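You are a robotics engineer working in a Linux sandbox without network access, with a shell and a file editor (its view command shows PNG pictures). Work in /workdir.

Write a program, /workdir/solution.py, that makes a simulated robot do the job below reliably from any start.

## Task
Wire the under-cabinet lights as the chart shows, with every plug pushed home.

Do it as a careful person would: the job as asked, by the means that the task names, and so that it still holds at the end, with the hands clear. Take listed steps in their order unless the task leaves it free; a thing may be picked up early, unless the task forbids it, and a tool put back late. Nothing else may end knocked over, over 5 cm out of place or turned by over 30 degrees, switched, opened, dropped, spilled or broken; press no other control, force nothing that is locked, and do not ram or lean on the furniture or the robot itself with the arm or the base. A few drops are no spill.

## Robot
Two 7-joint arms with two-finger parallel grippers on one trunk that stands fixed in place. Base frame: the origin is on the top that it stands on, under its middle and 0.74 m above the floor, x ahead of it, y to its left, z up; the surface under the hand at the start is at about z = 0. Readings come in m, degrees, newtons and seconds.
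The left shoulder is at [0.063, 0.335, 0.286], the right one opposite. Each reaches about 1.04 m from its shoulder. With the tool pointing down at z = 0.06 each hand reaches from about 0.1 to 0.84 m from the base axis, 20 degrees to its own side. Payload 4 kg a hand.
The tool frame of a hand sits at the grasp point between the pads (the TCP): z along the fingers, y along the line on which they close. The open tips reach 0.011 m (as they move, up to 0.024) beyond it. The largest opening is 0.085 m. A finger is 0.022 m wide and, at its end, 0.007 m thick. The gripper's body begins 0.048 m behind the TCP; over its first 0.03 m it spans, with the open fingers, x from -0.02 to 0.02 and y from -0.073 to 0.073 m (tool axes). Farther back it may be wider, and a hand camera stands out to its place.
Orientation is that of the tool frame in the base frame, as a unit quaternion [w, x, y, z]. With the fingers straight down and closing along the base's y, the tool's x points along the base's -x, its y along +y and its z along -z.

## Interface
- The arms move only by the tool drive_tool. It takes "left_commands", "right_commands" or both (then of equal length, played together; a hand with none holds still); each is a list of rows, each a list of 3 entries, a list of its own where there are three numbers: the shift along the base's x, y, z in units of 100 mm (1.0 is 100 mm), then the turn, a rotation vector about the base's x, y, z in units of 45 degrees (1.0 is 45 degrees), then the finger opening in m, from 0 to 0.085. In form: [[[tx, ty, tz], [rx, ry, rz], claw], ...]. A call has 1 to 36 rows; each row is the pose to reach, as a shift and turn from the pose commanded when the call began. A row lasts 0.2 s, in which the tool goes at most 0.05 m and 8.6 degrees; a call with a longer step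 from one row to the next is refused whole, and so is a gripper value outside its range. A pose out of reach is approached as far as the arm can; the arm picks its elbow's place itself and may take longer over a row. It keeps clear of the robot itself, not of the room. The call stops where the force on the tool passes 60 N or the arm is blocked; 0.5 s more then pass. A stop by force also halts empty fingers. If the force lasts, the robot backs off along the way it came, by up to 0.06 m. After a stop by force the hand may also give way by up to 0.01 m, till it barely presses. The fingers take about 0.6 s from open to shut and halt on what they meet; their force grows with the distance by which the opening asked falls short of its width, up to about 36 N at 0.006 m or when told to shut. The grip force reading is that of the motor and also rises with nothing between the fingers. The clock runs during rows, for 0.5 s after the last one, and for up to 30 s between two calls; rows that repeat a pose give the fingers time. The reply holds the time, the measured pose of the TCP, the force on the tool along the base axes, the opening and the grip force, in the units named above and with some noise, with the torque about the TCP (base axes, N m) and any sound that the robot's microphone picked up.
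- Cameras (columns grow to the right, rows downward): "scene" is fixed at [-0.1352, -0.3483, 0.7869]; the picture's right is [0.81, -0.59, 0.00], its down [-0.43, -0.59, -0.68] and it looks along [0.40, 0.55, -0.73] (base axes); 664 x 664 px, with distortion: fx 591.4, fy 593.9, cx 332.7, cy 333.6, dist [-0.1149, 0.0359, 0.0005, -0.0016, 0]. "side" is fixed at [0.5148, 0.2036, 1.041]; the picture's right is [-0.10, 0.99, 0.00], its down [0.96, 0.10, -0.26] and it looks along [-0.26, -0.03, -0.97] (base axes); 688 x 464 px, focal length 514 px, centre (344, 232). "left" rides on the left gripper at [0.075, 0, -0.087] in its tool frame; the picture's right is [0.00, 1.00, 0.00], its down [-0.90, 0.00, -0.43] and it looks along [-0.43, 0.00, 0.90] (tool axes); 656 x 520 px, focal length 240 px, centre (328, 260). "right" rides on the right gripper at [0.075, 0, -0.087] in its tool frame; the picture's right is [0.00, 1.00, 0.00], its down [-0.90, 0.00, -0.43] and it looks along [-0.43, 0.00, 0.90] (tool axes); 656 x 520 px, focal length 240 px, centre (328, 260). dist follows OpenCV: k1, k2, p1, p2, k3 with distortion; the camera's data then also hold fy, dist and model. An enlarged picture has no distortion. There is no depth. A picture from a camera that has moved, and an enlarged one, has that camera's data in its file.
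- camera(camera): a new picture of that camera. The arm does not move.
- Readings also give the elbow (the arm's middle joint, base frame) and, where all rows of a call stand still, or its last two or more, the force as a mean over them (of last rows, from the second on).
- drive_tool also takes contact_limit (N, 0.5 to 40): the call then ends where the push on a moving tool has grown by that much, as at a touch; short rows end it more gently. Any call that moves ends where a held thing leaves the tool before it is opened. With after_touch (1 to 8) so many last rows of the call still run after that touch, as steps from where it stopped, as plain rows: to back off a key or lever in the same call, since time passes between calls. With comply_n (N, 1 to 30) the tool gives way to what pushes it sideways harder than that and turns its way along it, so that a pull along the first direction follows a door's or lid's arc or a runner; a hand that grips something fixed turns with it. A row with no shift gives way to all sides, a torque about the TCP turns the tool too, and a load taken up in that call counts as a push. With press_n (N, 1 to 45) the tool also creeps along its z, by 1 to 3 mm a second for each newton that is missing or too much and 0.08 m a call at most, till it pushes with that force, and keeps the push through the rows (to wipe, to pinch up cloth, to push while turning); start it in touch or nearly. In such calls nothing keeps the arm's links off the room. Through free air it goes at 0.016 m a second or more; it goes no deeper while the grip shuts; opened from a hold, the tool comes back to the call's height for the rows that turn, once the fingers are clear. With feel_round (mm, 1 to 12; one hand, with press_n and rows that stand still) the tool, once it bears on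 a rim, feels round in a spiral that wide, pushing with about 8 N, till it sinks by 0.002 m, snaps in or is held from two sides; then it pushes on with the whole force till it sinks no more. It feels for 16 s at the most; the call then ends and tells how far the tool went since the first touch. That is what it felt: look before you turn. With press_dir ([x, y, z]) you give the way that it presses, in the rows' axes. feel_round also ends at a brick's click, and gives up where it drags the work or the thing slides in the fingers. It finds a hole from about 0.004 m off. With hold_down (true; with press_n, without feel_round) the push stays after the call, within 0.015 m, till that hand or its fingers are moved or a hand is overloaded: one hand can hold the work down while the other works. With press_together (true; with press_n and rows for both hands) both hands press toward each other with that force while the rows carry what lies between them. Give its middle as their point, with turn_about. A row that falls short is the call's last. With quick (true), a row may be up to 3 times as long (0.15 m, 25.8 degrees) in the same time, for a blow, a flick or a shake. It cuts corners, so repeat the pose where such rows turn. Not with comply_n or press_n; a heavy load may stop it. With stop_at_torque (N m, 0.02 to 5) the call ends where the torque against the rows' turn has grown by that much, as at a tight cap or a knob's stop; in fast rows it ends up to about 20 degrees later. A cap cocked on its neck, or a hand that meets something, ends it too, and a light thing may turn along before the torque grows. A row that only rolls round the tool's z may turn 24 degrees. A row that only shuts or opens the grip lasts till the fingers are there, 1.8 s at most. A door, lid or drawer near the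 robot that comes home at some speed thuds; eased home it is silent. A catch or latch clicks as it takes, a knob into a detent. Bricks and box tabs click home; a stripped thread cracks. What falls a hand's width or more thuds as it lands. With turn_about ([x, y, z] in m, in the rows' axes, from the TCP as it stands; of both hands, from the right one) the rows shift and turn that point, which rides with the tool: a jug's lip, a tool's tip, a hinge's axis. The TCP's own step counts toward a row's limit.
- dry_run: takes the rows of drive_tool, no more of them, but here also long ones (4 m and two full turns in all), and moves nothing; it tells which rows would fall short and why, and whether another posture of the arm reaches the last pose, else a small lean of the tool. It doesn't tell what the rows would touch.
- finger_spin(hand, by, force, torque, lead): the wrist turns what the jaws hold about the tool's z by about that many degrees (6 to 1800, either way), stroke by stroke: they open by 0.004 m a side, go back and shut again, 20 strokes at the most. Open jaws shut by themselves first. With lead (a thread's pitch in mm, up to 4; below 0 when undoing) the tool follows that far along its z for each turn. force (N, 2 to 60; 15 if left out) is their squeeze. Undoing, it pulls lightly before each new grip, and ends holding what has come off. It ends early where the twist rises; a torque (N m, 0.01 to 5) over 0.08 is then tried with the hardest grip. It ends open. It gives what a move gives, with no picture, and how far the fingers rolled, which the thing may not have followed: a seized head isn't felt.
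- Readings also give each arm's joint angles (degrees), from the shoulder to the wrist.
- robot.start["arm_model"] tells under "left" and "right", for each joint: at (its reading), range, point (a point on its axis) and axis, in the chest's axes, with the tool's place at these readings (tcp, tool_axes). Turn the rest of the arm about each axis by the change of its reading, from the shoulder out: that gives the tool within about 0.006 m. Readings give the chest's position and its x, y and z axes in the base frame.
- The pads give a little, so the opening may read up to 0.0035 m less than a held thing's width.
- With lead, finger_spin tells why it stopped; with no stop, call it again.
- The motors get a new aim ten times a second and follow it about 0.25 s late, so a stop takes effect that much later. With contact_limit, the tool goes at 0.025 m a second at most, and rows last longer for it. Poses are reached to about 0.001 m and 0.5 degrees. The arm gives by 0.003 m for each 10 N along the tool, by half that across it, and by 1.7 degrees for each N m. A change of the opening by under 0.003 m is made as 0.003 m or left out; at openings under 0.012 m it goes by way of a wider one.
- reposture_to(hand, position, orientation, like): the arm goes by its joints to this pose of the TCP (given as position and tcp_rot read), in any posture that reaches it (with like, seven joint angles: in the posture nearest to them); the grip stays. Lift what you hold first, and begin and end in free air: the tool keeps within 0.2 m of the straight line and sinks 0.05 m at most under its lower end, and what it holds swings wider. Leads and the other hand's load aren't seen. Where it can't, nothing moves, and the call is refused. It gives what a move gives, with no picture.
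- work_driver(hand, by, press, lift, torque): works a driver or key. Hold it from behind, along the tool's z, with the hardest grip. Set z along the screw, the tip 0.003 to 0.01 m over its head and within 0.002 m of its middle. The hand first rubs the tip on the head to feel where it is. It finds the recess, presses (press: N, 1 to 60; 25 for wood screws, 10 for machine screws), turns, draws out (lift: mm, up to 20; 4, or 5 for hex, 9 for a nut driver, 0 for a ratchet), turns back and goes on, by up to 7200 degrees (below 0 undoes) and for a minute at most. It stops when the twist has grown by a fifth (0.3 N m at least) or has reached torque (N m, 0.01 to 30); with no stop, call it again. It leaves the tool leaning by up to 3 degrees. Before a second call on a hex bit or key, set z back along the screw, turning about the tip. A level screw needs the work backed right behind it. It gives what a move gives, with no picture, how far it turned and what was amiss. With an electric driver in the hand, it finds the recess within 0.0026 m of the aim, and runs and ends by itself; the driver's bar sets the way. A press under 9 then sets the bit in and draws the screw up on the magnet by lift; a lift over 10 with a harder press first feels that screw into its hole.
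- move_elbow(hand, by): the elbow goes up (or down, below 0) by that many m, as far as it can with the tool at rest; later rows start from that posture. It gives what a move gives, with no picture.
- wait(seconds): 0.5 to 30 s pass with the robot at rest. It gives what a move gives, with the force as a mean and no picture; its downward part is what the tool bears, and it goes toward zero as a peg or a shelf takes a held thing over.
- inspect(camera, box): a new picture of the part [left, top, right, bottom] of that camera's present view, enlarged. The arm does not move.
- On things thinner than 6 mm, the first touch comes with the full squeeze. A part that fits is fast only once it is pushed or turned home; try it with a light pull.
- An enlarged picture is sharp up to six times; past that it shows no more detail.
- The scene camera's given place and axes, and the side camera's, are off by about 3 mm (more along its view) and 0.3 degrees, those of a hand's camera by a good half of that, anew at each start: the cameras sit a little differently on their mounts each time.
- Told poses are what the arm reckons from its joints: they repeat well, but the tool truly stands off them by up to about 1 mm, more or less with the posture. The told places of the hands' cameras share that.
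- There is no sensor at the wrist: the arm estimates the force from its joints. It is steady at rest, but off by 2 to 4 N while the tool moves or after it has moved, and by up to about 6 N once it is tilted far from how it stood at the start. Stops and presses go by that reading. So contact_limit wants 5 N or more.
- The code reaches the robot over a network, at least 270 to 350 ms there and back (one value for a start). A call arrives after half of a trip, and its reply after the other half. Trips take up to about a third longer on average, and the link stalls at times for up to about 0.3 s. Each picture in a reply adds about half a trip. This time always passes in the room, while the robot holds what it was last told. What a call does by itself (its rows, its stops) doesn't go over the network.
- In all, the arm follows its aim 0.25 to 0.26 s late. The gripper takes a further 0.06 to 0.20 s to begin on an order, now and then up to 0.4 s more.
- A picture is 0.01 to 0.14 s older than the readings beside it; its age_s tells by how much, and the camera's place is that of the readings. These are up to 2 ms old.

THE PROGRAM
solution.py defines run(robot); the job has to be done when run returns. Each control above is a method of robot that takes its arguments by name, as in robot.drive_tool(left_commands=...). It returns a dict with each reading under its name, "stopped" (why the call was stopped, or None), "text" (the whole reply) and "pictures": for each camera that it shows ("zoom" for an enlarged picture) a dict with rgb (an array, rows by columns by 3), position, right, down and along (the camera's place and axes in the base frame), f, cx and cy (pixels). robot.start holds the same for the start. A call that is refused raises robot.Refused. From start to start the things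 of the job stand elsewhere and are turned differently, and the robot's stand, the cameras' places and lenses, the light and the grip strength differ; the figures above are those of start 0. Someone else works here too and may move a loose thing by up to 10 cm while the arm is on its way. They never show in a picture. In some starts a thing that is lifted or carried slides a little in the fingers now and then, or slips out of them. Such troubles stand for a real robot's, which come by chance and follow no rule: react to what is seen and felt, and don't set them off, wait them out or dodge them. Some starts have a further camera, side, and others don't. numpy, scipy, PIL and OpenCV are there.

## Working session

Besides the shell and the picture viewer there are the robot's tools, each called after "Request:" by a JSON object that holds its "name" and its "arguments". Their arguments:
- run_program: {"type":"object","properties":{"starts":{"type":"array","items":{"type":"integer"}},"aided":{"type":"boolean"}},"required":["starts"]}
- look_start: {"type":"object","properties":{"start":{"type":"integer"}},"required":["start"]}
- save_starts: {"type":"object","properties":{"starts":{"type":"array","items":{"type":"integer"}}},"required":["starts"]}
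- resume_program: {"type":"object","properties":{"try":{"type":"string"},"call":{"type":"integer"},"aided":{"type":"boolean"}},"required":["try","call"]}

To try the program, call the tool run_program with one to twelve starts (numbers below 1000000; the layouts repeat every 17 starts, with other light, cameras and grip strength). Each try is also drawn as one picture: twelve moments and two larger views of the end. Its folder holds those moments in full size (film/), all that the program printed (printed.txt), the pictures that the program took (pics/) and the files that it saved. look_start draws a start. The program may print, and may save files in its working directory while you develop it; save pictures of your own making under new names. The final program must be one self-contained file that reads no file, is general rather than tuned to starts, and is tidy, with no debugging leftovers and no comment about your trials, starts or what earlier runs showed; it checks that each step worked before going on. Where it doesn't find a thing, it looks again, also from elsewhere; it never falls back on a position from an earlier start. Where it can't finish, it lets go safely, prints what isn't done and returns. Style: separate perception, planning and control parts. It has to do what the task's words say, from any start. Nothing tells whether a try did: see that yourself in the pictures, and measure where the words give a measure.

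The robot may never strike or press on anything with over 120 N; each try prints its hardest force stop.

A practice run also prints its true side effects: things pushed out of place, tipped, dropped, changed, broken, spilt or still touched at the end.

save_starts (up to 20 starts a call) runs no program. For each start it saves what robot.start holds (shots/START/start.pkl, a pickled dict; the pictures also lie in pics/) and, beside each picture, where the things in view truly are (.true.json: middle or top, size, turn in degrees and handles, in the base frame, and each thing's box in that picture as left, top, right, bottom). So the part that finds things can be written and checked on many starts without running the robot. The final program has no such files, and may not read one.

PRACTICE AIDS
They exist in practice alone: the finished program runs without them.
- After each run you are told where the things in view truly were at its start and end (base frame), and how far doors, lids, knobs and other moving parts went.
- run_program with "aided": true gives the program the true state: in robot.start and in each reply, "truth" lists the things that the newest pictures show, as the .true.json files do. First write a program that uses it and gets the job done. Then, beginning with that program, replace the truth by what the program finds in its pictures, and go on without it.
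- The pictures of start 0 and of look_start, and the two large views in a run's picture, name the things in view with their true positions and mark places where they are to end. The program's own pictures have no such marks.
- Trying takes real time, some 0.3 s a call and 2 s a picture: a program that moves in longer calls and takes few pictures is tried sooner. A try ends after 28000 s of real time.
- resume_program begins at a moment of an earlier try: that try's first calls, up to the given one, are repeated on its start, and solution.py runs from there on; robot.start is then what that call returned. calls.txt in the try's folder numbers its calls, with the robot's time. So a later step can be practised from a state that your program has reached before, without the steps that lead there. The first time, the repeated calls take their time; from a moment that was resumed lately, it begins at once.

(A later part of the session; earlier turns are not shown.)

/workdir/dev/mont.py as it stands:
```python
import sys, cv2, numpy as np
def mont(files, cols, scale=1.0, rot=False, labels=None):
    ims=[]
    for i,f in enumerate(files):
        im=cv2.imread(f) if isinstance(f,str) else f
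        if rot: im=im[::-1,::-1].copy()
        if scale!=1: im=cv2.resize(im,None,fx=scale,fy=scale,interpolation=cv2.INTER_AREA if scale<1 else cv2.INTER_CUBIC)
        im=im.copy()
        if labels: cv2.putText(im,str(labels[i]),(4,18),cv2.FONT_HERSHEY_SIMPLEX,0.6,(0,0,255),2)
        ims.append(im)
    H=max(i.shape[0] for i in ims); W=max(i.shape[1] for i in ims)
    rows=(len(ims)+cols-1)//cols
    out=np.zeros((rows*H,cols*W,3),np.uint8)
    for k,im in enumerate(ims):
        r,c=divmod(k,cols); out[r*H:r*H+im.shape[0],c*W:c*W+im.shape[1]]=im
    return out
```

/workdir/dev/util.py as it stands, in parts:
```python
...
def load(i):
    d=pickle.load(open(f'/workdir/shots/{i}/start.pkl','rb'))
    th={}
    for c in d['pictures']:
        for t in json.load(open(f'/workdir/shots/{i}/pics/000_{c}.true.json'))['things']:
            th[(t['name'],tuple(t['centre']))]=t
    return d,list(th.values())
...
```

```bash
df -h /workdir | tail -1; mkdir -p /workdir/src; cd /workdir/src; cat > 00_head.py <<'E'
"""Wire the under-cabinet lights as the chart shows, with every plug pushed home.

The file has four parts: geometry, perception, planning and control.
Lengths are in metres and angles in degrees unless a name says otherwise.
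"""
import itertools
from dataclasses import dataclass, field, replace

import cv2
import numpy as np
from scipy import ndimage
from scipy.optimize import least_squares
from scipy.spatial.transform import Rotation

# The board, in its own axes: x into the sockets, y to the left, z up from the
# table, with the origin under the controller's IN socket.
SOCKETS = {
    "DRIVER OUT": 0.3035, "DIMMER IN": 0.2225, "DIMMER OUT": 0.1845, "SINK": 0.088,
    "CONTROLLER IN": 0.0, "CONTROLLER 1": -0.038, "CONTROLLER 2": -0.076,
    "CONTROLLER 3": -0.114, "RANGE": -0.217, "PANTRY": -0.332,
}
SOCKET_HEIGHT = 0.032
SOCKET_RADIUS = 0.0033
LABEL_DEPTH, LABEL_HEIGHT = 0.013, 0.046
BOARD_FRONT, BOARD_BACK, BOARD_LEFT, BOARD_RIGHT = -0.011, 0.10, 0.43, -0.41
BOARD_TOP = 0.018

# A plug, in its own axes: x along the pin, with the origin where the pin leaves the body.
PIN_LENGTH, PIN_RADIUS = 0.010, 0.00275
BODY_LENGTH, BODY_HALF = 0.026, 0.006
SLEEVE_LENGTH, SLEEVE_RADII = 0.010, (0.004, 0.0028)
PLUG_TAIL = BODY_LENGTH + SLEEVE_LENGTH
CORD_RADIUS, CORD_LENGTH = 0.0018, 0.34

# The gripper, in tool axes.
FINGER_REACH, FINGER_HALF_WIDTH, FINGER_THICKNESS = 0.024, 0.011, 0.007
FULLY_OPEN = 0.085


E
cat > 10_geometry.py <<'E'
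# =============================================================================
# Geometry
# =============================================================================

UP = np.array([0.0, 0.0, 1.0])
FINGERS_DOWN = np.diag([-1.0, 1.0, -1.0])


def wrap(angle):
    return (angle + 180.0) % 360.0 - 180.0


def unit(vector):
    return vector / np.maximum(np.linalg.norm(vector, axis=-1, keepdims=True), 1e-12)


def turn(heading=0.0, roll=0.0, pitch=0.0):
    """Axes that head so, are rolled about that heading, and then raise their x by pitch."""
    return Rotation.from_euler("ZXY", [heading, roll, -pitch], degrees=True).as_matrix()


def turn_angles(axes):
    heading, roll, dip = Rotation.from_matrix(axes).as_euler("ZXY", degrees=True)
    return np.array([heading, roll, -dip])


@dataclass(frozen=True)
class Frame:
    """A place and three axes (the columns of `axes`)."""
    origin: np.ndarray
    axes: np.ndarray

    def __matmul__(self, other):
        return Frame(self.point(other.origin), self.axes @ other.axes)

    def inverse(self):
        return Frame(-self.origin @ self.axes, self.axes.T)

    def point(self, local):
        return self.origin + np.asarray(local, float) @ self.axes.T

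    def local(self, point):
        return (np.asarray(point, float) - self.origin) @ self.axes

    def shifted(self, shift):
        return Frame(self.origin + shift, self.axes)

    def at_height(self, height):
        return Frame(np.array([self.origin[0], self.origin[1], height]), self.axes)

    def nudged(self, step):
        """This frame moved by step[:3] and turned by step[3:] (radians), in its own axes."""
        return self @ Frame(np.asarray(step[:3], float), Rotation.from_rotvec(step[3:]).as_matrix())

    @property
    def heading(self):
        return np.degrees(np.arctan2(self.axes[1, 0], self.axes[0, 0]))


def frame(origin, heading=0.0, roll=0.0, pitch=0.0):
    return Frame(np.array(origin, float), turn(heading, roll, pitch))


def tool_frame(origin, heading=0.0, roll=0.0, pitch=0.0):
    """A tool pose: fingers down, the camera behind, leaning forward by pitch."""
    return Frame(np.array(origin, float), turn(heading, roll, pitch) @ FINGERS_DOWN)


def tool_angles(pose):
    return turn_angles(pose.axes @ FINGERS_DOWN)


def angle_between(first, second):
    return np.degrees(Rotation.from_matrix(first.axes.T @ second.axes).magnitude())


def interpolate(start, end, step, spin=0.0, turn_step=8.0):
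    """Tool poses from start (left out) to end; spin adds whole turns about the vertical."""
    angles = tool_angles(start)
    change = wrap(tool_angles(end) - angles) + [spin, 0.0, 0.0]
    shift = end.origin - start.origin
    count = int(max(1, np.ceil(np.linalg.norm(shift) / step), np.ceil(np.abs(change).sum() / turn_step)))
    return [tool_frame(start.origin + shift * share, *(angles + change * share))
            for share in np.arange(1, count + 1) / count]


@dataclass(frozen=True)
class View:
    """A picture with its camera (axes: right, down, along). Pixel centres are whole numbers."""
    rgb: np.ndarray
    camera: Frame
    focal: np.ndarray
    centre: np.ndarray
    distortion: tuple = ()

    @staticmethod
    def of(picture):
        axes = np.column_stack([picture["right"], picture["down"], picture["along"]])
        camera = Frame(np.array(picture["position"], float), Rotation.from_matrix(axes).as_matrix())
        return View(np.asarray(picture["rgb"]), camera,
                    np.array([picture["f"], picture.get("fy", picture["f"])], float),
                    np.array([picture["cx"], picture["cy"]], float) - 0.5,
                    tuple(picture.get("dist", ())))

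    @property
    def size(self):
        return np.array(self.rgb.shape[1::-1])

    def project(self, points):
        local = self.camera.local(points)
        flat = local[..., :2] / np.maximum(local[..., 2:], 1e-4)
        if any(self.distortion):
            k1, k2, p1, p2, k3 = self.distortion[:5]
            x, y = np.clip(flat[..., 0], -1.2, 1.2), np.clip(flat[..., 1], -1.2, 1.2)
            r2 = x * x + y * y
            gain = 1 + r2 * (k1 + r2 * (k2 + r2 * k3))
            flat = np.stack([x * gain + 2 * p1 * x * y + p2 * (r2 + 2 * x * x),
                             y * gain + p1 * (r2 + 2 * y * y) + 2 * p2 * x * y], axis=-1)
        return flat * self.focal + self.centre

    def shows(self, pixels, margin=0.0):
        return np.all((pixels >= margin) & (pixels <= self.size - 1 - margin), axis=-1)

    def sample(self, points):
        """The colours at a grid of points in space, and which of them lie in the picture."""
        pixels = np.clip(self.project(points), -9999, 9999).astype(np.float32)
        colours = cv2.remap(self.rgb, pixels[..., 0], pixels[..., 1], cv2.INTER_LINEAR)
        return colours.astype(np.float32), self.shows(pixels, 1.0)


def plane_grid(origin, across, down, columns, rows):
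    """Points origin + column * across + row * down, as an array of rows by columns by 3."""
    column, row = np.meshgrid(np.arange(columns), np.arange(rows))
    return origin + column[..., None] * across + row[..., None] * down


E
cat > ../dev/k0.py <<'E'
class ArmModel:
    """An arm as shoulder, elbow and wrist, taken with its elbow up."""

    def __init__(self, model, chest):
        points = np.array(model["point"])
        self.shoulder = chest.point(points[1])
        self.upper = np.linalg.norm(points[3] - points[1])
        self.fore = np.linalg.norm(points[5] - points[3])
        self.hand = np.linalg.norm(np.array(model["tcp"]) - points[5])
        self.twist_sign = np.sign(np.dot(model["axis"][6], model["tool_axes"][2]))

    def postures(self, poses):
        """Along a path: the wrist's distance from the shoulder, its bend and its twist."""
        axes = np.array([pose.axes for pose in poses])
        along, across = axes[:, :, 2], axes[:, :, 1]
        line = np.array([pose.origin for pose in poses]) - self.hand * along - self.shoulder
        reach = np.linalg.norm(line, axis=1, keepdims=True)
        line = line / reach
        foot = np.minimum((self.upper ** 2 + reach ** 2 - self.fore ** 2) / (2 * reach), self.upper)
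        rise = unit(UP - line * line[:, 2:]) * np.sqrt(self.upper ** 2 - foot ** 2)
        forearm = unit(line * (reach - foot) - rise)
        hinge = np.cross(along, forearm)
        bend = np.degrees(np.arccos(np.clip(np.sum(forearm * along, axis=1), -1, 1)))
        twist = np.arctan2(np.sum(np.cross(hinge, across) * along, axis=1), np.sum(hinge * across, axis=1))
        return reach[:, 0], bend, np.degrees(np.unwrap(twist))
E
cd ../dev; cat > explib2.py <<'E'
import pickle
np.set_printoptions(precision=4,suppress=True,linewidth=200)
LOG=open('log.txt','w')
def log(*a): print(*a,file=LOG,flush=True)
class X:
    def __init__(s,robot):
        s.robot=robot; s.r=robot.start; s.pics=[]; s.g={h:0.085 for h in('left','right')}
        s.m={h:ArmModel(robot.start['arm_model'][h],Frame(np.array(s.r['chest position']),np.eye(3))) for h in s.g} if 'arm_model' in robot.start else None
    def pose(s,h):
        q=s.r[h+'_tcp_rot']; return Frame(np.array(s.r[h+'_position']),Rotation.from_quat([*q[1:],q[0]]).as_matrix())
    def show(s,h,tag=''):
        r=s.r; extra=[l for l in r['text'].split('\n') if not l.startswith(('left_','right_','chest','time','left j','right j'))]
        log(tag,r['time'],r[h+'_position'],tool_angles(s.pose(h)).round(1),'F',r[h+'_force'],'w',r[h+'_gripper_width'],r[h+'_finger_force'],r['stopped'],extra)
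        if tag.startswith('J'): log('      J',r[h+'_joint angles'],r[h+'_elbow'],np.round(s.m[h].postures([s.pose(h)]),3).ravel())
    def go(s,h,end,g=None,step=0.04,hold=0,spin=0,tag='',**kw):
        if g is not None: s.g[h]=g
        path=interpolate(s.pose(h),end,step,spin); path+=[path[-1]]*hold; base=s.pose(h)
        while path:
            part,path=path[:20],path[20:]
            rows=[[list((p.origin-base.origin)*10),list(Rotation.from_matrix(p.axes@base.axes.T).as_rotvec(degrees=True)/45),s.g[h]] for p in part]
            s.r=s.robot.drive_tool(**{h+'_commands':rows},**kw); base=part[-1]
            if s.r['stopped']: break
        s.show(h,tag); return s.r
    def rel(s,h,d,n=1,g=None,hold=0,tag='',**kw):
        if g is not None: s.g[h]=g
        d=np.array(d,float)
        rows=[[list(d*10*k/n),[0,0,0],s.g[h]] for k in list(range(1,n+1))+[n]*hold]
        s.r=s.robot.drive_tool(**{h+'_commands':rows},**kw); s.show(h,tag); return s.r
    def keep(s,h,p,tag):
        p=dict(p); p['tag']=tag; p['hand']=h
        if h in('left','right'): p['tcp']=s.r[h+'_position']; p['q']=s.r[h+'_tcp_rot']; p['w']=s.r[h+'_gripper_width']
        s.pics.append(p); return p
    def cam(s,h,tag=''):
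        r=s.robot.camera(camera=h); s.truth=r.get('truth'); return s.keep(h,r['pictures'][h],tag)
    def zoom(s,h,P,z=6,tag=''):
        if h in('left','right'):
            q=s.pose(h).local(P)-[0.075,0,-0.087]
            zz=q@[-0.4312,0,0.9023]; u=328+239.7*q[1]/zz; v=260+239.7*(q@[-0.9023,0,-0.4312])/zz; W,H=656,520
        else:
            c=s.robot.start['pictures'][h]; q=np.array(P)-c['position']; zz=q@c['along']
            u=c['cx']+c['f']*(q@c['right'])/zz; v=c['cy']+c['f']*(q@c['down'])/zz; H,W=c['rgb'].shape[:2]
        w,hh=W/z/2,H/z/2; u=np.clip(u,w,W-w); v=np.clip(v,hh,H-hh)
        r=s.robot.inspect(camera=h,box=[int(u-w),int(v-hh),int(u+w),int(v+hh)]); s.truth=r.get('truth')
        return s.keep(h,r['pictures']['zoom'],tag)
    def near(s,P):
        t=min((t for t in s.truth if 'plug' in t['name']),key=lambda t:np.linalg.norm(np.array(t['centre'])-P)); log('   truth',t['centre'],t['yaw'],t['tilt'],t['foot_top_z']); return t
    def save(s): pickle.dump(s.pics,open('p.pkl','wb'))
E
cat > e3.py <<'E'
def run(robot):
    x=X(robot)
    # end-on layout: sockets along x at y = 0.081
    x.go('left',tool_frame([0.45,0.05,0.30],90),spin=-360,tag='J left spin')
    x.go('right',tool_frame([0.40,-0.35,0.30],90),spin=-360,tag='J right spin')
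    h='left'
    x.go(h,tool_frame([0.60,-0.02,0.25],90),tag='J survey'); x.cam(h,'survey')
    hd=69; G=lambda c,hd,z: tool_frame(np.array([c[0],c[1],z])-0.008*turn(hd)[:,0],hd)
    x.go(h,G([0.712,-0.006],hd,0.07),g=0.02,tag='J hover')
    x.go(h,G([0.712,-0.006],hd,0.027),step=0.02,hold=1,tag='down')
    x.rel(h,[0,0,0],g=0.0,hold=1,tag='grip')
    hold=x.pose(h).inverse()@frame(np.array([0.712,-0.006,0.006])+0.008*turn(hd)[:,0],hd)
    log(hold)
    hold=Frame(np.array([hold.origin[0],0,hold.origin[2]]),FINGERS_DOWN)
    x.go(h,x.pose(h).at_height(0.08),step=0.02,tag='lift')
    S=np.array([0.581+0.332,0.080,0.032])
    pre=lambda d,e=(0,0,0): frame(S+[0,-d,0]+e,90,38)@hold.inverse()
    log(tool_angles(pre(0)),pre(0).axes[:,2])
    x.go(h,pre(0.06).shifted([0,0,0.02]),step=0.02,tag='J carry')
    x.go(h,pre(0.06),step=0.02,hold=1,tag='J pre')
    x.zoom(h,x.pose(h).point([-0.02,0,0.018]),4,'pre'); x.near(S)
    x.go(h,pre(0.014),step=0.02,hold=1,tag='J pre')
    x.go(h,pre(0.014),step=0.02,hold=1,tag='J pre')
    x.zoom(h,x.pose(h).point([-0.02,0,0.018]),4,'pre'); x.near(S); x.zoom('scene',S,5,'pre')
    for f in (10,18,28,38):
        x.rel(h,[0,0,0],hold=7,press_n=f,press_dir=[0,1,0],tag=f'press{f}')
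        x.zoom(h,x.pose(h).point([-0.02,0,0.018]),4,f'press{f}'); x.near(S)
        if 'snap' in x.r['text']: break
    x.rel(h,[0,0,0],hold=2,tag='still')
    x.rel(h,[0,0,0],g=0.019,hold=2,tag='open')
    x.zoom('scene',S,5,'open')
    x.go(h,x.pose(h).shifted(-0.05*x.pose(h).axes[:,2]),step=0.02,tag='J out')
    x.go(h,tool_frame([0.45,0.15,0.32],90),g=0.085,tag='J park')
    h='right'
    x.go(h,tool_frame([0.70,-0.10,0.28],90,25),tag='J survey'); x.cam(h,'survey')
    x.go(h,tool_frame([0.90,-0.10,0.10],180,0,-45),g=0.02,tag='J far'); x.cam(h,'far')
    x.go(h,tool_frame([0.935,-0.10,0.04],180,0,-48),tag='J far'); x.cam(h,'far'); x.cam('scene','far')
    x.save()
E
cat ../src/00_head.py ../src/10_geometry.py k0.py explib2.py e3.py > ../solution.py; python3 -c "
import json
for t in json.load(open('/workdir/shots/9/pics/000_scene.true.json'))['things']:
    if 'lead' in t['name']: print(t)"
```

```text
/dev/vda        252G  1.6G   80G   2% /
{'name': 'black link lead', 'centre': [0.305, -0.205, 0.002], 'corners': [[0.318, -0.118, 0.006], [0.263, -0.128, 0.006], [0.258, -0.258, 0.002], [0.368, -0.234, 0.002]], 'top_z': 0.006, 'box': [168, 315, 241, 359]}
{'name': 'black link lead', 'centre': [0.356, -0.082, 0.002], 'corners': [[0.369, 0.005, 0.006], [0.286, -0.095, 0.002], [0.387, -0.143, 0.002], [0.419, -0.021, 0.006]], 'top_z': 0.006, 'box': [237, 309, 307, 348]}
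{'name': 'white link lead', 'centre': [0.575, -0.07, 0.002], 'corners': [[0.583, 0.017, 0.006], [0.528, 0.005, 0.006], [0.531, -0.126, 0.002], [0.638, -0.095, 0.002]], 'top_z': 0.006, 'box': [300, 346, 376, 399]}
{'name': 'white link lead', 'centre': [0.647, -0.097, 0.004], 'corners': [[0.651, -0.009, 0.007], [0.58, -0.119, 0.006], [0.686, -0.155, 0.002], [0.703, -0.03, 0.006]], 'top_z': 0.007, 'box': [316, 374, 403, 430]}
{'name': 'white link lead', 'centre': [0.963, -0.094, 0.002], 'corners': [[0.978, -0.008, 0.006], [0.923, -0.016, 0.006], [0.914, -0.145, 0.002], [1.024, -0.125, 0.002]], 'top_z': 0.006, 'box': [452, 464, 553, 553]}
```

Request:
{"name": "run_program", "arguments": {"starts": [9], "aided": true}}

```text
start 9: the program ran to its end; ended at 61 s after 36 calls; force stops 0; side effects: none; picture: runs/005_start9/film.png
truly, at the start (base frame, m): black link lead middle [0.305, -0.205, 0.002]; black plug middle [0.258, -0.104, 0.006], turned 10.0 degrees; black plug middle [0.314, -0.094, 0.006], turned 10.0 degrees; black link lead middle [0.356, -0.082, 0.002]; black plug middle [0.381, 0.027, 0.006], turned -28.0 degrees; black plug middle [0.43, 0.001, 0.006], turned -28.0 degrees; white link lead middle [0.575, -0.07, 0.002]; white plug middle [0.523, 0.029, 0.006], turned 13.0 degrees; white plug middle [0.578, 0.041, 0.006], turned 12.0 degrees; white link lead middle [0.647, -0.097, 0.004]; white plug middle [0.66, 0.014, 0.006], turned -21.0 degrees; white plug middle [0.712, -0.006, 0.006], turned -21.0 degrees; white link lead middle [0.963, -0.094, 0.002]; white plug middle [0.919, 0.009, 0.006], turned 8.0 degrees; white plug middle [0.974, 0.017, 0.006], turned 8.0 degrees; wiring chart middle [0.562, 0.33, 0.133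], turned -1.0 degrees
truly, at the end (base frame, m): black link lead middle [0.305, -0.205, 0.002]; black plug middle [0.258, -0.104, 0.006], turned 10.0 degrees; black plug middle [0.314, -0.094, 0.006], turned 10.0 degrees; black link lead middle [0.356, -0.082, 0.002]; black plug middle [0.381, 0.027, 0.006], turned -28.0 degrees; black plug middle [0.43, 0.001, 0.006], turned -28.0 degrees; white link lead middle [0.575, -0.07, 0.002]; white plug middle [0.523, 0.029, 0.006], turned 13.0 degrees; white plug middle [0.578, 0.041, 0.006], turned 12.0 degrees; white link lead middle [0.647, -0.097, 0.004]; white plug middle [0.66, 0.014, 0.006], turned -21.0 degrees; white plug middle [0.712, -0.006, 0.006], turned -21.0 degrees; white link lead middle [0.963, -0.094, 0.002]; white plug middle [0.919, 0.009, 0.006], turned 8.0 degrees; white plug middle [0.974, 0.017, 0.006], turned 8.0 degrees; wiring chart middle [0.562, 0.33, 0.133], turned -1.0 degrees
```

```bash
cd /workdir/dev; cut -c1-330 ../runs/005*/log.txt
```

```text
J left spin 2.6 [0.4345, 0.1383, 0.316] [-60.7   0.2   0.3] F [-0.6, 0.0, 1.9] w 0.0853 0.1 stopped in row 9 (left hand): the arm was blocked; the commanded pose is now the measured one ['the left upper arm leant on something, up to 19 N', 'stops so far: 1', 'stopped in row 9 (left hand): the arm was blocked; the commanded pose 
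      J [-19.0, 39.4, -86.0, 85.2, 39.5, 90.9, 175.8] [0.3041, 0.4259, 0.615] [   0.541   77.635 -147.037]
J right spin 11.0 [0.3995, -0.35, 0.2999] [89.7  0.2  0.2] F [-0.2, 0.0, 0.9] w 0.0853 0.1 None ['stops so far: 1']
      J [-23.5, 6.7, -22.1, 101.4, 2.5, 72.6, -89.5] [0.1008, -0.3539, 0.704] [ 0.473 72.678 87.438]
J survey 15.7 [0.5998, -0.0203, 0.2492] [90.2 -0.   0.2] F [-1.3, 1.1, 0.0] w 0.0853 0.1 None ['stops so far: 1']
      J [23.5, 55.1, -36.2, 35.4, 29.3, 94.9, 46.3] [0.377, 0.1989, 0.53] [ 0.702 92.914 56.422]
J hover 21.7 [0.7068, -0.0116, 0.0703] [68.7 -0.5  0.1] F [0.5, 0.5, 2.0] w 0.02 0.1 None ['stops so far: 1']
      J [28.2, 81.4, 20.8, 2.2, -20.5, 96.0, 83.9] [0.43, 0.138, 0.3459] [ 0.738 96.85  83.113]
down 24.4 [0.708, -0.0129, 0.0491] [69.2 -0.2 -0.1] F [0.0, 0.5, 1.5] w 0.02 0.1 None ['left hand out of reach, approached as far as the arm can: row 2 (row 2: joint 4 at its end (1 is at the shoulder); short by 0.008 m and 1.0 degrees)', 'stops so far: 1']
grip 26.0 [0.7082, -0.0126, 0.0493] [69.2 -0.3 -0.4] F [0.0, 0.6, 1.4] w 0.0 25.4 None ['stops so far: 1']
Frame(origin=array([-0.0158, -0.001 ,  0.0432]), axes=array([[-1.    , -0.0039,  0.0062],
       [-0.0039,  1.    , -0.0054],
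       [-0.0062, -0.0055, -1.    ]]))
lift 27.8 [0.7067, -0.0124, 0.0797] [69.2 -0.7 -0.2] F [0.1, 0.8, 1.1] w 0.0 25.0 None ['stops so far: 1']
[90. 38. -0.] [-0.6157  0.     -0.788 ]
J carry 28.8 [0.7065, -0.012, 0.0792] [69.2 -0.5 -0.2] F [0.1, 0.7, 1.0] w 0.0 25.6 None ['left hand out of reach, approached as far as the arm can: row 1 (row 1: joint 4 at its end (1 is at the shoulder); short by 0.021 m and 4.0 degrees)', 'stops so far: 1']
      J [28.4, 80.7, 37.2, 2.0, -37.2, 97.1, 83.5] [0.4289, 0.1381, 0.3499] [ 0.738 97.442 82.592]
J pre 30.0 [0.7071, -0.0112, 0.079] [69.2 -0.6 -0.4] F [0.3, 0.2, 0.7] w 0.0 25.0 None ['left hand out of reach, approached as far as the arm can: row 1 (row 1: joint 4 at its end (1 is at the shoulder); short by 0.019 m and 4.0 degrees)', 'stops so far: 1']
      J [28.2, 80.8, 37.1, 1.8, -37.3, 97.2, 83.6] [0.4299, 0.1389, 0.3501] [ 0.738 97.379 82.714]
   truth [0.919, 0.009, 0.006] 8.0 90 [0.0, 0.012]
J pre 31.7 [0.7077, -0.0104, 0.079] [69.2 -0.6 -0.4] F [0.4, 0.9, 0.7] w 0.0 25.0 None ['left hand out of reach, approached as far as the arm can: row 1 (row 1: joint 4 at its end (1 is at the shoulder); short by 0.018 m and 3.0 degrees)', 'stops so far: 1']
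      J [28.1, 80.8, 37.1, 1.6, -37.3, 97.2, 83.6] [0.43, 0.1399, 0.3489] [ 0.738 97.377 82.791]
J pre 32.9 [0.7081, -0.0095, 0.0788] [69.2 -0.7 -0.5] F [0.8, 0.6, 0.9] w 0.0 25.0 None ['left hand out of reach, approached as far as the arm can: row 1 (row 1: joint 4 at its end (1 is at the shoulder); short by 0.018 m and 3.0 degrees)', 'stops so far: 1']
      J [28.0, 80.9, 37.1, 1.4, -37.3, 97.3, 83.6] [0.4309, 0.1411, 0.349] [ 0.738 97.267 82.884]
   truth [0.919, 0.009, 0.006] 8.0 90 [0.0, 0.012]
press10 36.3 [0.7084, 0.0276, 0.0785] [69.2 -0.6 -0.4] F [2.0, 0.6, 0.2] w 0.0 25.3 None ['stops so far: 1']
   truth [0.919, 0.009, 0.006] 8.0 90 [0.0, 0.012]
press18 39.2 [0.7087, 0.0756, 0.0791] [69.2 -0.6 -0.4] F [-0.7, 0.2, 2.3] w 0.0 25.2 None ['stops so far: 1']
   truth [0.919, 0.009, 0.006] 8.0 90 [0.0, 0.012]
press28 42.1 [0.7084, 0.1241, 0.079] [69.2 -0.6 -0.4] F [0.8, 0.1, 1.2] w 0.0 25.1 None ['stops so far: 1']
   truth [0.919, 0.009, 0.006] 8.0 90 [0.0, 0.012]
press38 45.0 [0.7082, 0.1724, 0.0787] [69.2 -0.6 -0.4] F [1.0, 0.4, 2.2] w 0.0 24.6 None ['stops so far: 1']
   truth [0.919, 0.009, 0.006] 8.0 90 [0.0, 0.012]
still 46.9 [0.7082, 0.172, 0.0788] [69.2 -0.6 -0.4] F [0.9, 0.7, 1.9] w 0.0 24.7 None ['stops so far: 1']
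open 48.5 [0.7082, 0.172, 0.0788] [69.2 -0.6 -0.4] F [1.0, 0.5, 1.9] w 0.0188 0.1 None ['stops so far: 1']
J out 50.4 [0.7072, 0.173, 0.1294] [69.2 -0.6 -0.4] F [0.6, 1.3, 3.3] w 0.0188 0.0 None ['stops so far: 1']
      J [24.5, 60.0, 34.3, 45.7, -30.2, 80.2, 110.5] [0.3959, 0.184, 0.4929] [ 0.682 76.894 97.026]
J park 53.2 [0.4504, 0.1497, 0.3196] [90.2 -0.3  0.3] F [0.1, 0.2, 1.2] w 0.0853 0.1 None ['stops so far: 1']
      J [59.3, 20.3, 49.5, 85.6, -15.2, 81.0, 80.6] [0.143, 0.2039, 0.6789] [ 0.551 78.981 64.041]
J survey 56.1 [0.6095, -0.1751, 0.2859] [89.9 16.8 -0.1] F [-1.6, 1.0, 0.1] w 0.0853 0.0 None ['right hand out of reach, approached as far as the arm can: row 8 (row 8: joint 6 at its end (1 is at the shoulder); short by 0.04 m and 3.0 degrees)', 'stops so far: 1']
      J [11.6, 56.5, -11.2, 22.4, 4.5, 117.5, -107.6] [0.404, -0.2651, 0.5192] [  0.725 119.485 105.701]
J far 58.2 [0.6158, -0.1747, 0.2796] [92.5 16.1 -0.8] F [-0.9, 1.1, 0.1] w 0.02 0.0 None ['right hand out of reach, approached as far as the arm can: row 1 (row 1: joint 6 at its end (1 is at the shoulder); short by 0.01 m and 3.0 degrees)', 'stops so far: 1']
      J [13.5, 57.4, -4.2, 21.1, 0.6, 117.5, -103.5] [0.4059, -0.2529, 0.513] [  0.727 119.587 103.055]
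J far 60.3 [0.6394, -0.1693, 0.2622] [99.1 13.4 -4.3] F [-1.1, -0.1, -1.4] w 0.02 0.3 None ['right hand out of reach, approached as far as the arm can: row 2 (row 2: joint 6 at its end (1 is at the shoulder); short by 0.012 m and 3.0 degrees)', 'stops so far: 1']
      J [18.0, 61.6, 11.4, 14.1, -7.0, 118.3, -94.3] [0.414, -0.221, 0.4849] [  0.734 121.634  96.294]
```

```bash
cd /workdir
cd src; cat > 20_board.py <<'E'
# =============================================================================
# Perception: the board and its sockets
# =============================================================================

def socket_place(name):
    return np.array([0.0, SOCKETS[name], SOCKET_HEIGHT])


def board_evidence(views, corner, cell, shape):
    """Maps, seen from above, of yellow print, dark housings and the brown rail."""
    grid = plane_grid(np.array([*corner, LABEL_HEIGHT]), np.array([cell / 2, 0, 0]),
                      np.array([0, cell / 2, 0]), 2 * shape[1], 2 * shape[0])
    total, count = np.zeros((*shape, 3), np.float32), np.zeros((*shape, 1), np.float32)
    for view in views:
        colours, seen = view.sample(grid)
        red, green, blue = np.moveaxis(colours, -1, 0)
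        low, high = np.minimum(red, green), np.maximum(red, green)
        yellow = (low - blue) / (low + 20) - 1.5 * np.maximum((high - low) / (high + 20) - 0.08, 0)
        yellow = np.clip((yellow - 0.12) / 0.2, 0, 1) * (low > 90)
        dark = colours.max(axis=-1) < 115
        brown = (red > 1.15 * green) & (green > blue)
        layers = np.dstack([yellow, dark, brown]).astype(np.float32) * seen[..., None]
        layers = cv2.resize(cv2.GaussianBlur(layers, (0, 0), 0.01 / cell), shape[::-1], interpolation=cv2.INTER_AREA)
        wide = cv2.GaussianBlur(layers, (0, 0), 0.025 / cell)
        total += np.minimum(np.maximum(layers - 0.7 * wide, 0) / np.float32([0.2, 0.4, 0.4]), 1)
        count += seen[::2, ::2, None]
    return total / np.sqrt(np.maximum(count, 1))


def find_board(views):
    """The board's pose to about a centimetre, from its labels, housings and rail, or None."""
    corner, cell, shape = np.array([-0.2, -1.1]), 0.004, (550, 400)
    evidence = board_evidence(views, corner, cell, shape)
    marks = [(0, LABEL_DEPTH, y, 1.0) for y in SOCKETS.values()]
    marks += [(1, 0.03, y, 0.4) for y in (0.39, 0.34, 0.205, -0.02, -0.095)]
    marks += [(2, BOARD_BACK, y, 0.4) for y in np.linspace(-0.35, 0.38, 6)]
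    layer, depth, side, weight = np.array(marks).T
    layer, places = layer.astype(int), np.column_stack([depth, side])
    pad = 130
    padded = np.pad(np.moveaxis(evidence, -1, 0), ((0, 0), (pad, pad), (pad, pad)))
    best = (0.0, None)
    for heading in np.arange(-180, 180, 1.5):
        steps = np.round(places @ turn(heading)[:2, :2].T / cell).astype(int) + pad
        score = sum(w * padded[k, row:row + shape[0], column:column + shape[1]]
                    for k, w, (column, row) in zip(layer, weight.astype(np.float32), steps))
        row, column = np.unravel_index(score.argmax(), shape)
        if score[row, column] > best[0]:
            best = (score[row, column], np.array([*(corner + cell * np.array([column, row])), heading]))
    if best[1] is None:
        return None

    def labels_at(pose):
        cells = (pose[:2] + places[layer == 0] @ turn(pose[2])[:2, :2].T - corner) / cell - 0.25
        return ndimage.map_coordinates(evidence[..., 0], cells.T[::-1], order=1)

    offsets = itertools.product(np.linspace(-0.006, 0.006, 7), np.linspace(-0.006, 0.006, 7), np.linspace(-2, 2, 9))
    pose = max((best[1] + offset for offset in offsets), key=lambda pose: labels_at(pose).sum())
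    if np.sum(labels_at(pose) > 0.25) < 7:
        return None
    return frame([pose[0], pose[1], 0.0], pose[2])


def find_socket(view, board, name, search):
    """Where an empty socket (a dark disc in a bright ring) shows in the picture, or None."""
    cell, margin = 1e-4, 42
    half = int(search / cell) + margin
    across, down = -board.axes[:, 1] * cell, -UP * cell
    corner = board.point(socket_place(name)) - half * (across + down)
    colours, seen = view.sample(plane_grid(corner, across, down, 2 * half + 1, 2 * half + 1))
    grey = cv2.GaussianBlur(colours.mean(axis=-1), (0, 0), 1.0)
    radius = np.hypot(*np.mgrid[-margin:margin + 1, -margin:margin + 1]) * cell
    hole = radius < SOCKET_RADIUS - 0.0005
    ring = (radius > SOCKET_RADIUS + 0.0001) & (radius < SOCKET_RADIUS + 0.0006)
    pattern = (ring / ring.sum() - hole / hole.sum()).astype(np.float32)
    score = cv2.matchTemplate(np.log(grey + 15), pattern, cv2.TM_CCORR)
    score[~ndimage.minimum_filter(seen, 2 * margin + 1)[margin:-margin, margin:-margin]] = 0
    if score.max() < 0.25:
        return None
    centre = np.array(np.unravel_index(score.argmax(), score.shape)[::-1], float) + margin
    angles = np.linspace(0, 2 * np.pi, 48, endpoint=False)
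    spokes = np.column_stack([np.cos(angles), np.sin(angles)])
    steps = SOCKET_RADIUS / cell + np.arange(-9, 9, 0.25)
    terms = np.column_stack([spokes, np.ones(len(angles))])
    for _ in range(3):
        cells = centre + spokes[:, None] * steps[:, None]
        rise = np.gradient(ndimage.map_coordinates(grey, [cells[..., 1], cells[..., 0]], order=1), axis=1)
        weights = np.maximum(rise - 0.5 * rise.max(axis=1, keepdims=True), 0) + 1e-9
        rim = weights @ steps / weights.sum(axis=1)
        good = np.ones(len(rim), bool)
        for limit in (3.0, 2.0, 1.5):
            circle = np.linalg.lstsq(terms[good], rim[good], rcond=None)[0]
            good = np.abs(rim - terms @ circle) < limit
            if good.sum() < 8:
                return None
        centre += circle[:2]
    if good.mean() < 0.7 or abs(circle[2] * cell - SOCKET_RADIUS) > 0.0005:
        return None
    return view.project(corner + centre[0] * across + centre[1] * down)


class Calibration:
    """How a hand's camera truly sits on its mount, and where that arm finds the board.

    Both are fitted to all the sockets that the camera has seen so far.
    """
    SPREAD = np.array([0.002] * 3 + [0.003] * 3 + [0.01, 0.01, 1.0])

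    def __init__(self, board):
        self.rough_board = board
        self.values = np.zeros(9)
        self.sightings = []

    @property
    def board(self):
        return self._board(self.values)

    def _board(self, values):
        return self.rough_board @ frame([values[6], values[7], 0.0], values[8])

    def corrected(self, view):
        return replace(view, camera=view.camera.nudged(self.values[:6]))

    def add(self, told_view, name, pixel):
        ray = (pixel - told_view.centre) / told_view.focal
        self.sightings.append((told_view.camera, socket_place(name), ray))

    def _misses(self, values):
        board, misses = self._board(values), []
        for camera, place, ray in self.sightings:
            local = camera.nudged(values[:6]).local(board.point(place))
            misses.append(local[:2] - ray * local[2])
        return np.array(misses)

    def solve(self):
        """Fits anew, and tells how many sightings agree with the fit."""
        def residuals(scaled):
            misses = self._misses(scaled * self.SPREAD).ravel() / 0.0002
            return np.concatenate([misses / (1 + (misses / 3) ** 2) ** 0.25, scaled])

        if not self.sightings:
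            return 0
        self.values = least_squares(residuals, self.values / self.SPREAD).x * self.SPREAD
        return int(np.sum(np.linalg.norm(self._misses(self.values), axis=1) < 0.001))


def nearest_on_ray(view, pixel, point):
    """The point of a pixel's ray that lies nearest to the given point."""
    ray = unit(view.camera.axes @ np.append((pixel - view.centre) / view.focal, 1.0))
    return view.camera.origin + ray * np.dot(point - view.camera.origin, ray)


E
cd ../dev; cat > lib.py <<'E'
import glob,sys,types,pickle,json,time
def load_src(upto='99'):
    m=types.ModuleType('sol'); sys.modules['sol']=m
    for f in sorted(glob.glob('/workdir/src/*.py')):
        if f.split('/')[-1][:2]<=upto: exec(compile(open(f).read(),f,'exec'),m.__dict__)
    return m
S=load_src()
globals().update({k:v for k,v in S.__dict__.items() if not k.startswith('__')})
from util import load,mont,pic
np.set_printoptions(precision=4,suppress=True,linewidth=200)
E
cat > t_board.py <<'E'
from lib import *
P=pickle.load(open('poses0.pkl','rb'))
for i in range(17):
    d,_=load(i); out=[]
    for cams in (['scene','left','right','side'],['scene','left','right'],['left','right'],['scene']):
        t=time.time(); b=find_board([View.of(d['pictures'][c]) for c in cams])
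        out.append(None if b is None else (b.origin[:2].round(3).tolist(),round(float(b.heading),1)))
    print(i,out,round(time.time()-t,2))
E
python3 t_board.py
```

```text
0 [([0.434, 0.118], 1.0), ([0.428, 0.118], 0.0), ([0.428, 0.118], 0.0), ([0.428, 0.116], 0.0)] 0.53
1 [([0.432, -0.036], -0.5), ([0.428, -0.038], 0.0), ([0.428, -0.036], 0.0), ([0.428, -0.042], 0.0)] 0.57
2 [([0.38, -0.036], 0.0), ([0.38, -0.036], 0.0), ([0.38, -0.034], -1.0), ([0.38, -0.038], 0.5)] 0.57
3 [([0.428, 0.018], 0.0), ([0.428, 0.018], 0.0), ([0.432, 0.018], 0.0), ([0.428, 0.018], 0.0)] 0.53
4 [([0.384, -0.03], 0.0), ([0.384, -0.03], 0.0), ([0.38, -0.032], 0.0), ([0.388, -0.028], -0.5)] 0.56
5 [([0.428, -0.03], 0.0), ([0.428, -0.03], 0.0), ([0.428, -0.03], 0.0), ([0.422, -0.028], 0.0)] 0.58
6 [([0.432, -0.08], 0.0), ([0.434, -0.08], 0.5), ([0.432, -0.082], 0.0), ([0.436, -0.078], 0.0)] 0.6
7 [([0.38, 0.07], 0.0), ([0.38, 0.07], 0.0), ([0.38, 0.07], 0.0), ([0.376, 0.064], 0.0)] 0.56
8 [([0.436, -0.084], 0.0), ([0.436, -0.084], 0.0), ([0.428, -0.086], -0.5), ([0.436, -0.086], 0.0)] 0.59
9 [([0.586, 0.08], 90.0), ([0.588, 0.08], 90.5), ([0.584, 0.08], 90.5), ([0.594, 0.076], 90.0)] 0.55
10 [([0.582, 0.08], 90.0), ([0.584, 0.08], 90.5), ([0.58, 0.076], 90.0), ([0.584, 0.074], 89.0)] 0.53
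11 [([0.582, 0.08], 89.5), ([0.582, 0.082], 89.5), ([0.582, 0.082], 89.5), ([0.582, 0.076], 90.0)] 0.57
12 [([0.424, 0.018], 0.0), ([0.424, 0.018], 0.0), ([0.424, 0.016], 0.0), ([0.422, 0.018], -1.0)] 0.54
13 [([0.43, 0.066], -0.5), ([0.43, 0.066], -0.5), ([0.428, 0.066], 0.0), ([0.432, 0.066], 0.0)] 0.53
14 [([0.428, 0.116], 0.0), ([0.424, 0.118], 0.0), ([0.424, 0.114], 0.0), ([0.42, 0.12], 0.0)] 0.54
15 [([0.428, 0.066], 0.0), ([0.428, 0.066], 0.0), ([0.428, 0.068], 0.0), ([0.424, 0.06], 0.0)] 0.58
16 [([0.384, -0.038], -0.5), ([0.386, -0.038], -0.5), ([0.38, -0.036], 0.0), ([0.388, -0.048], 0.0)] 0.57
```

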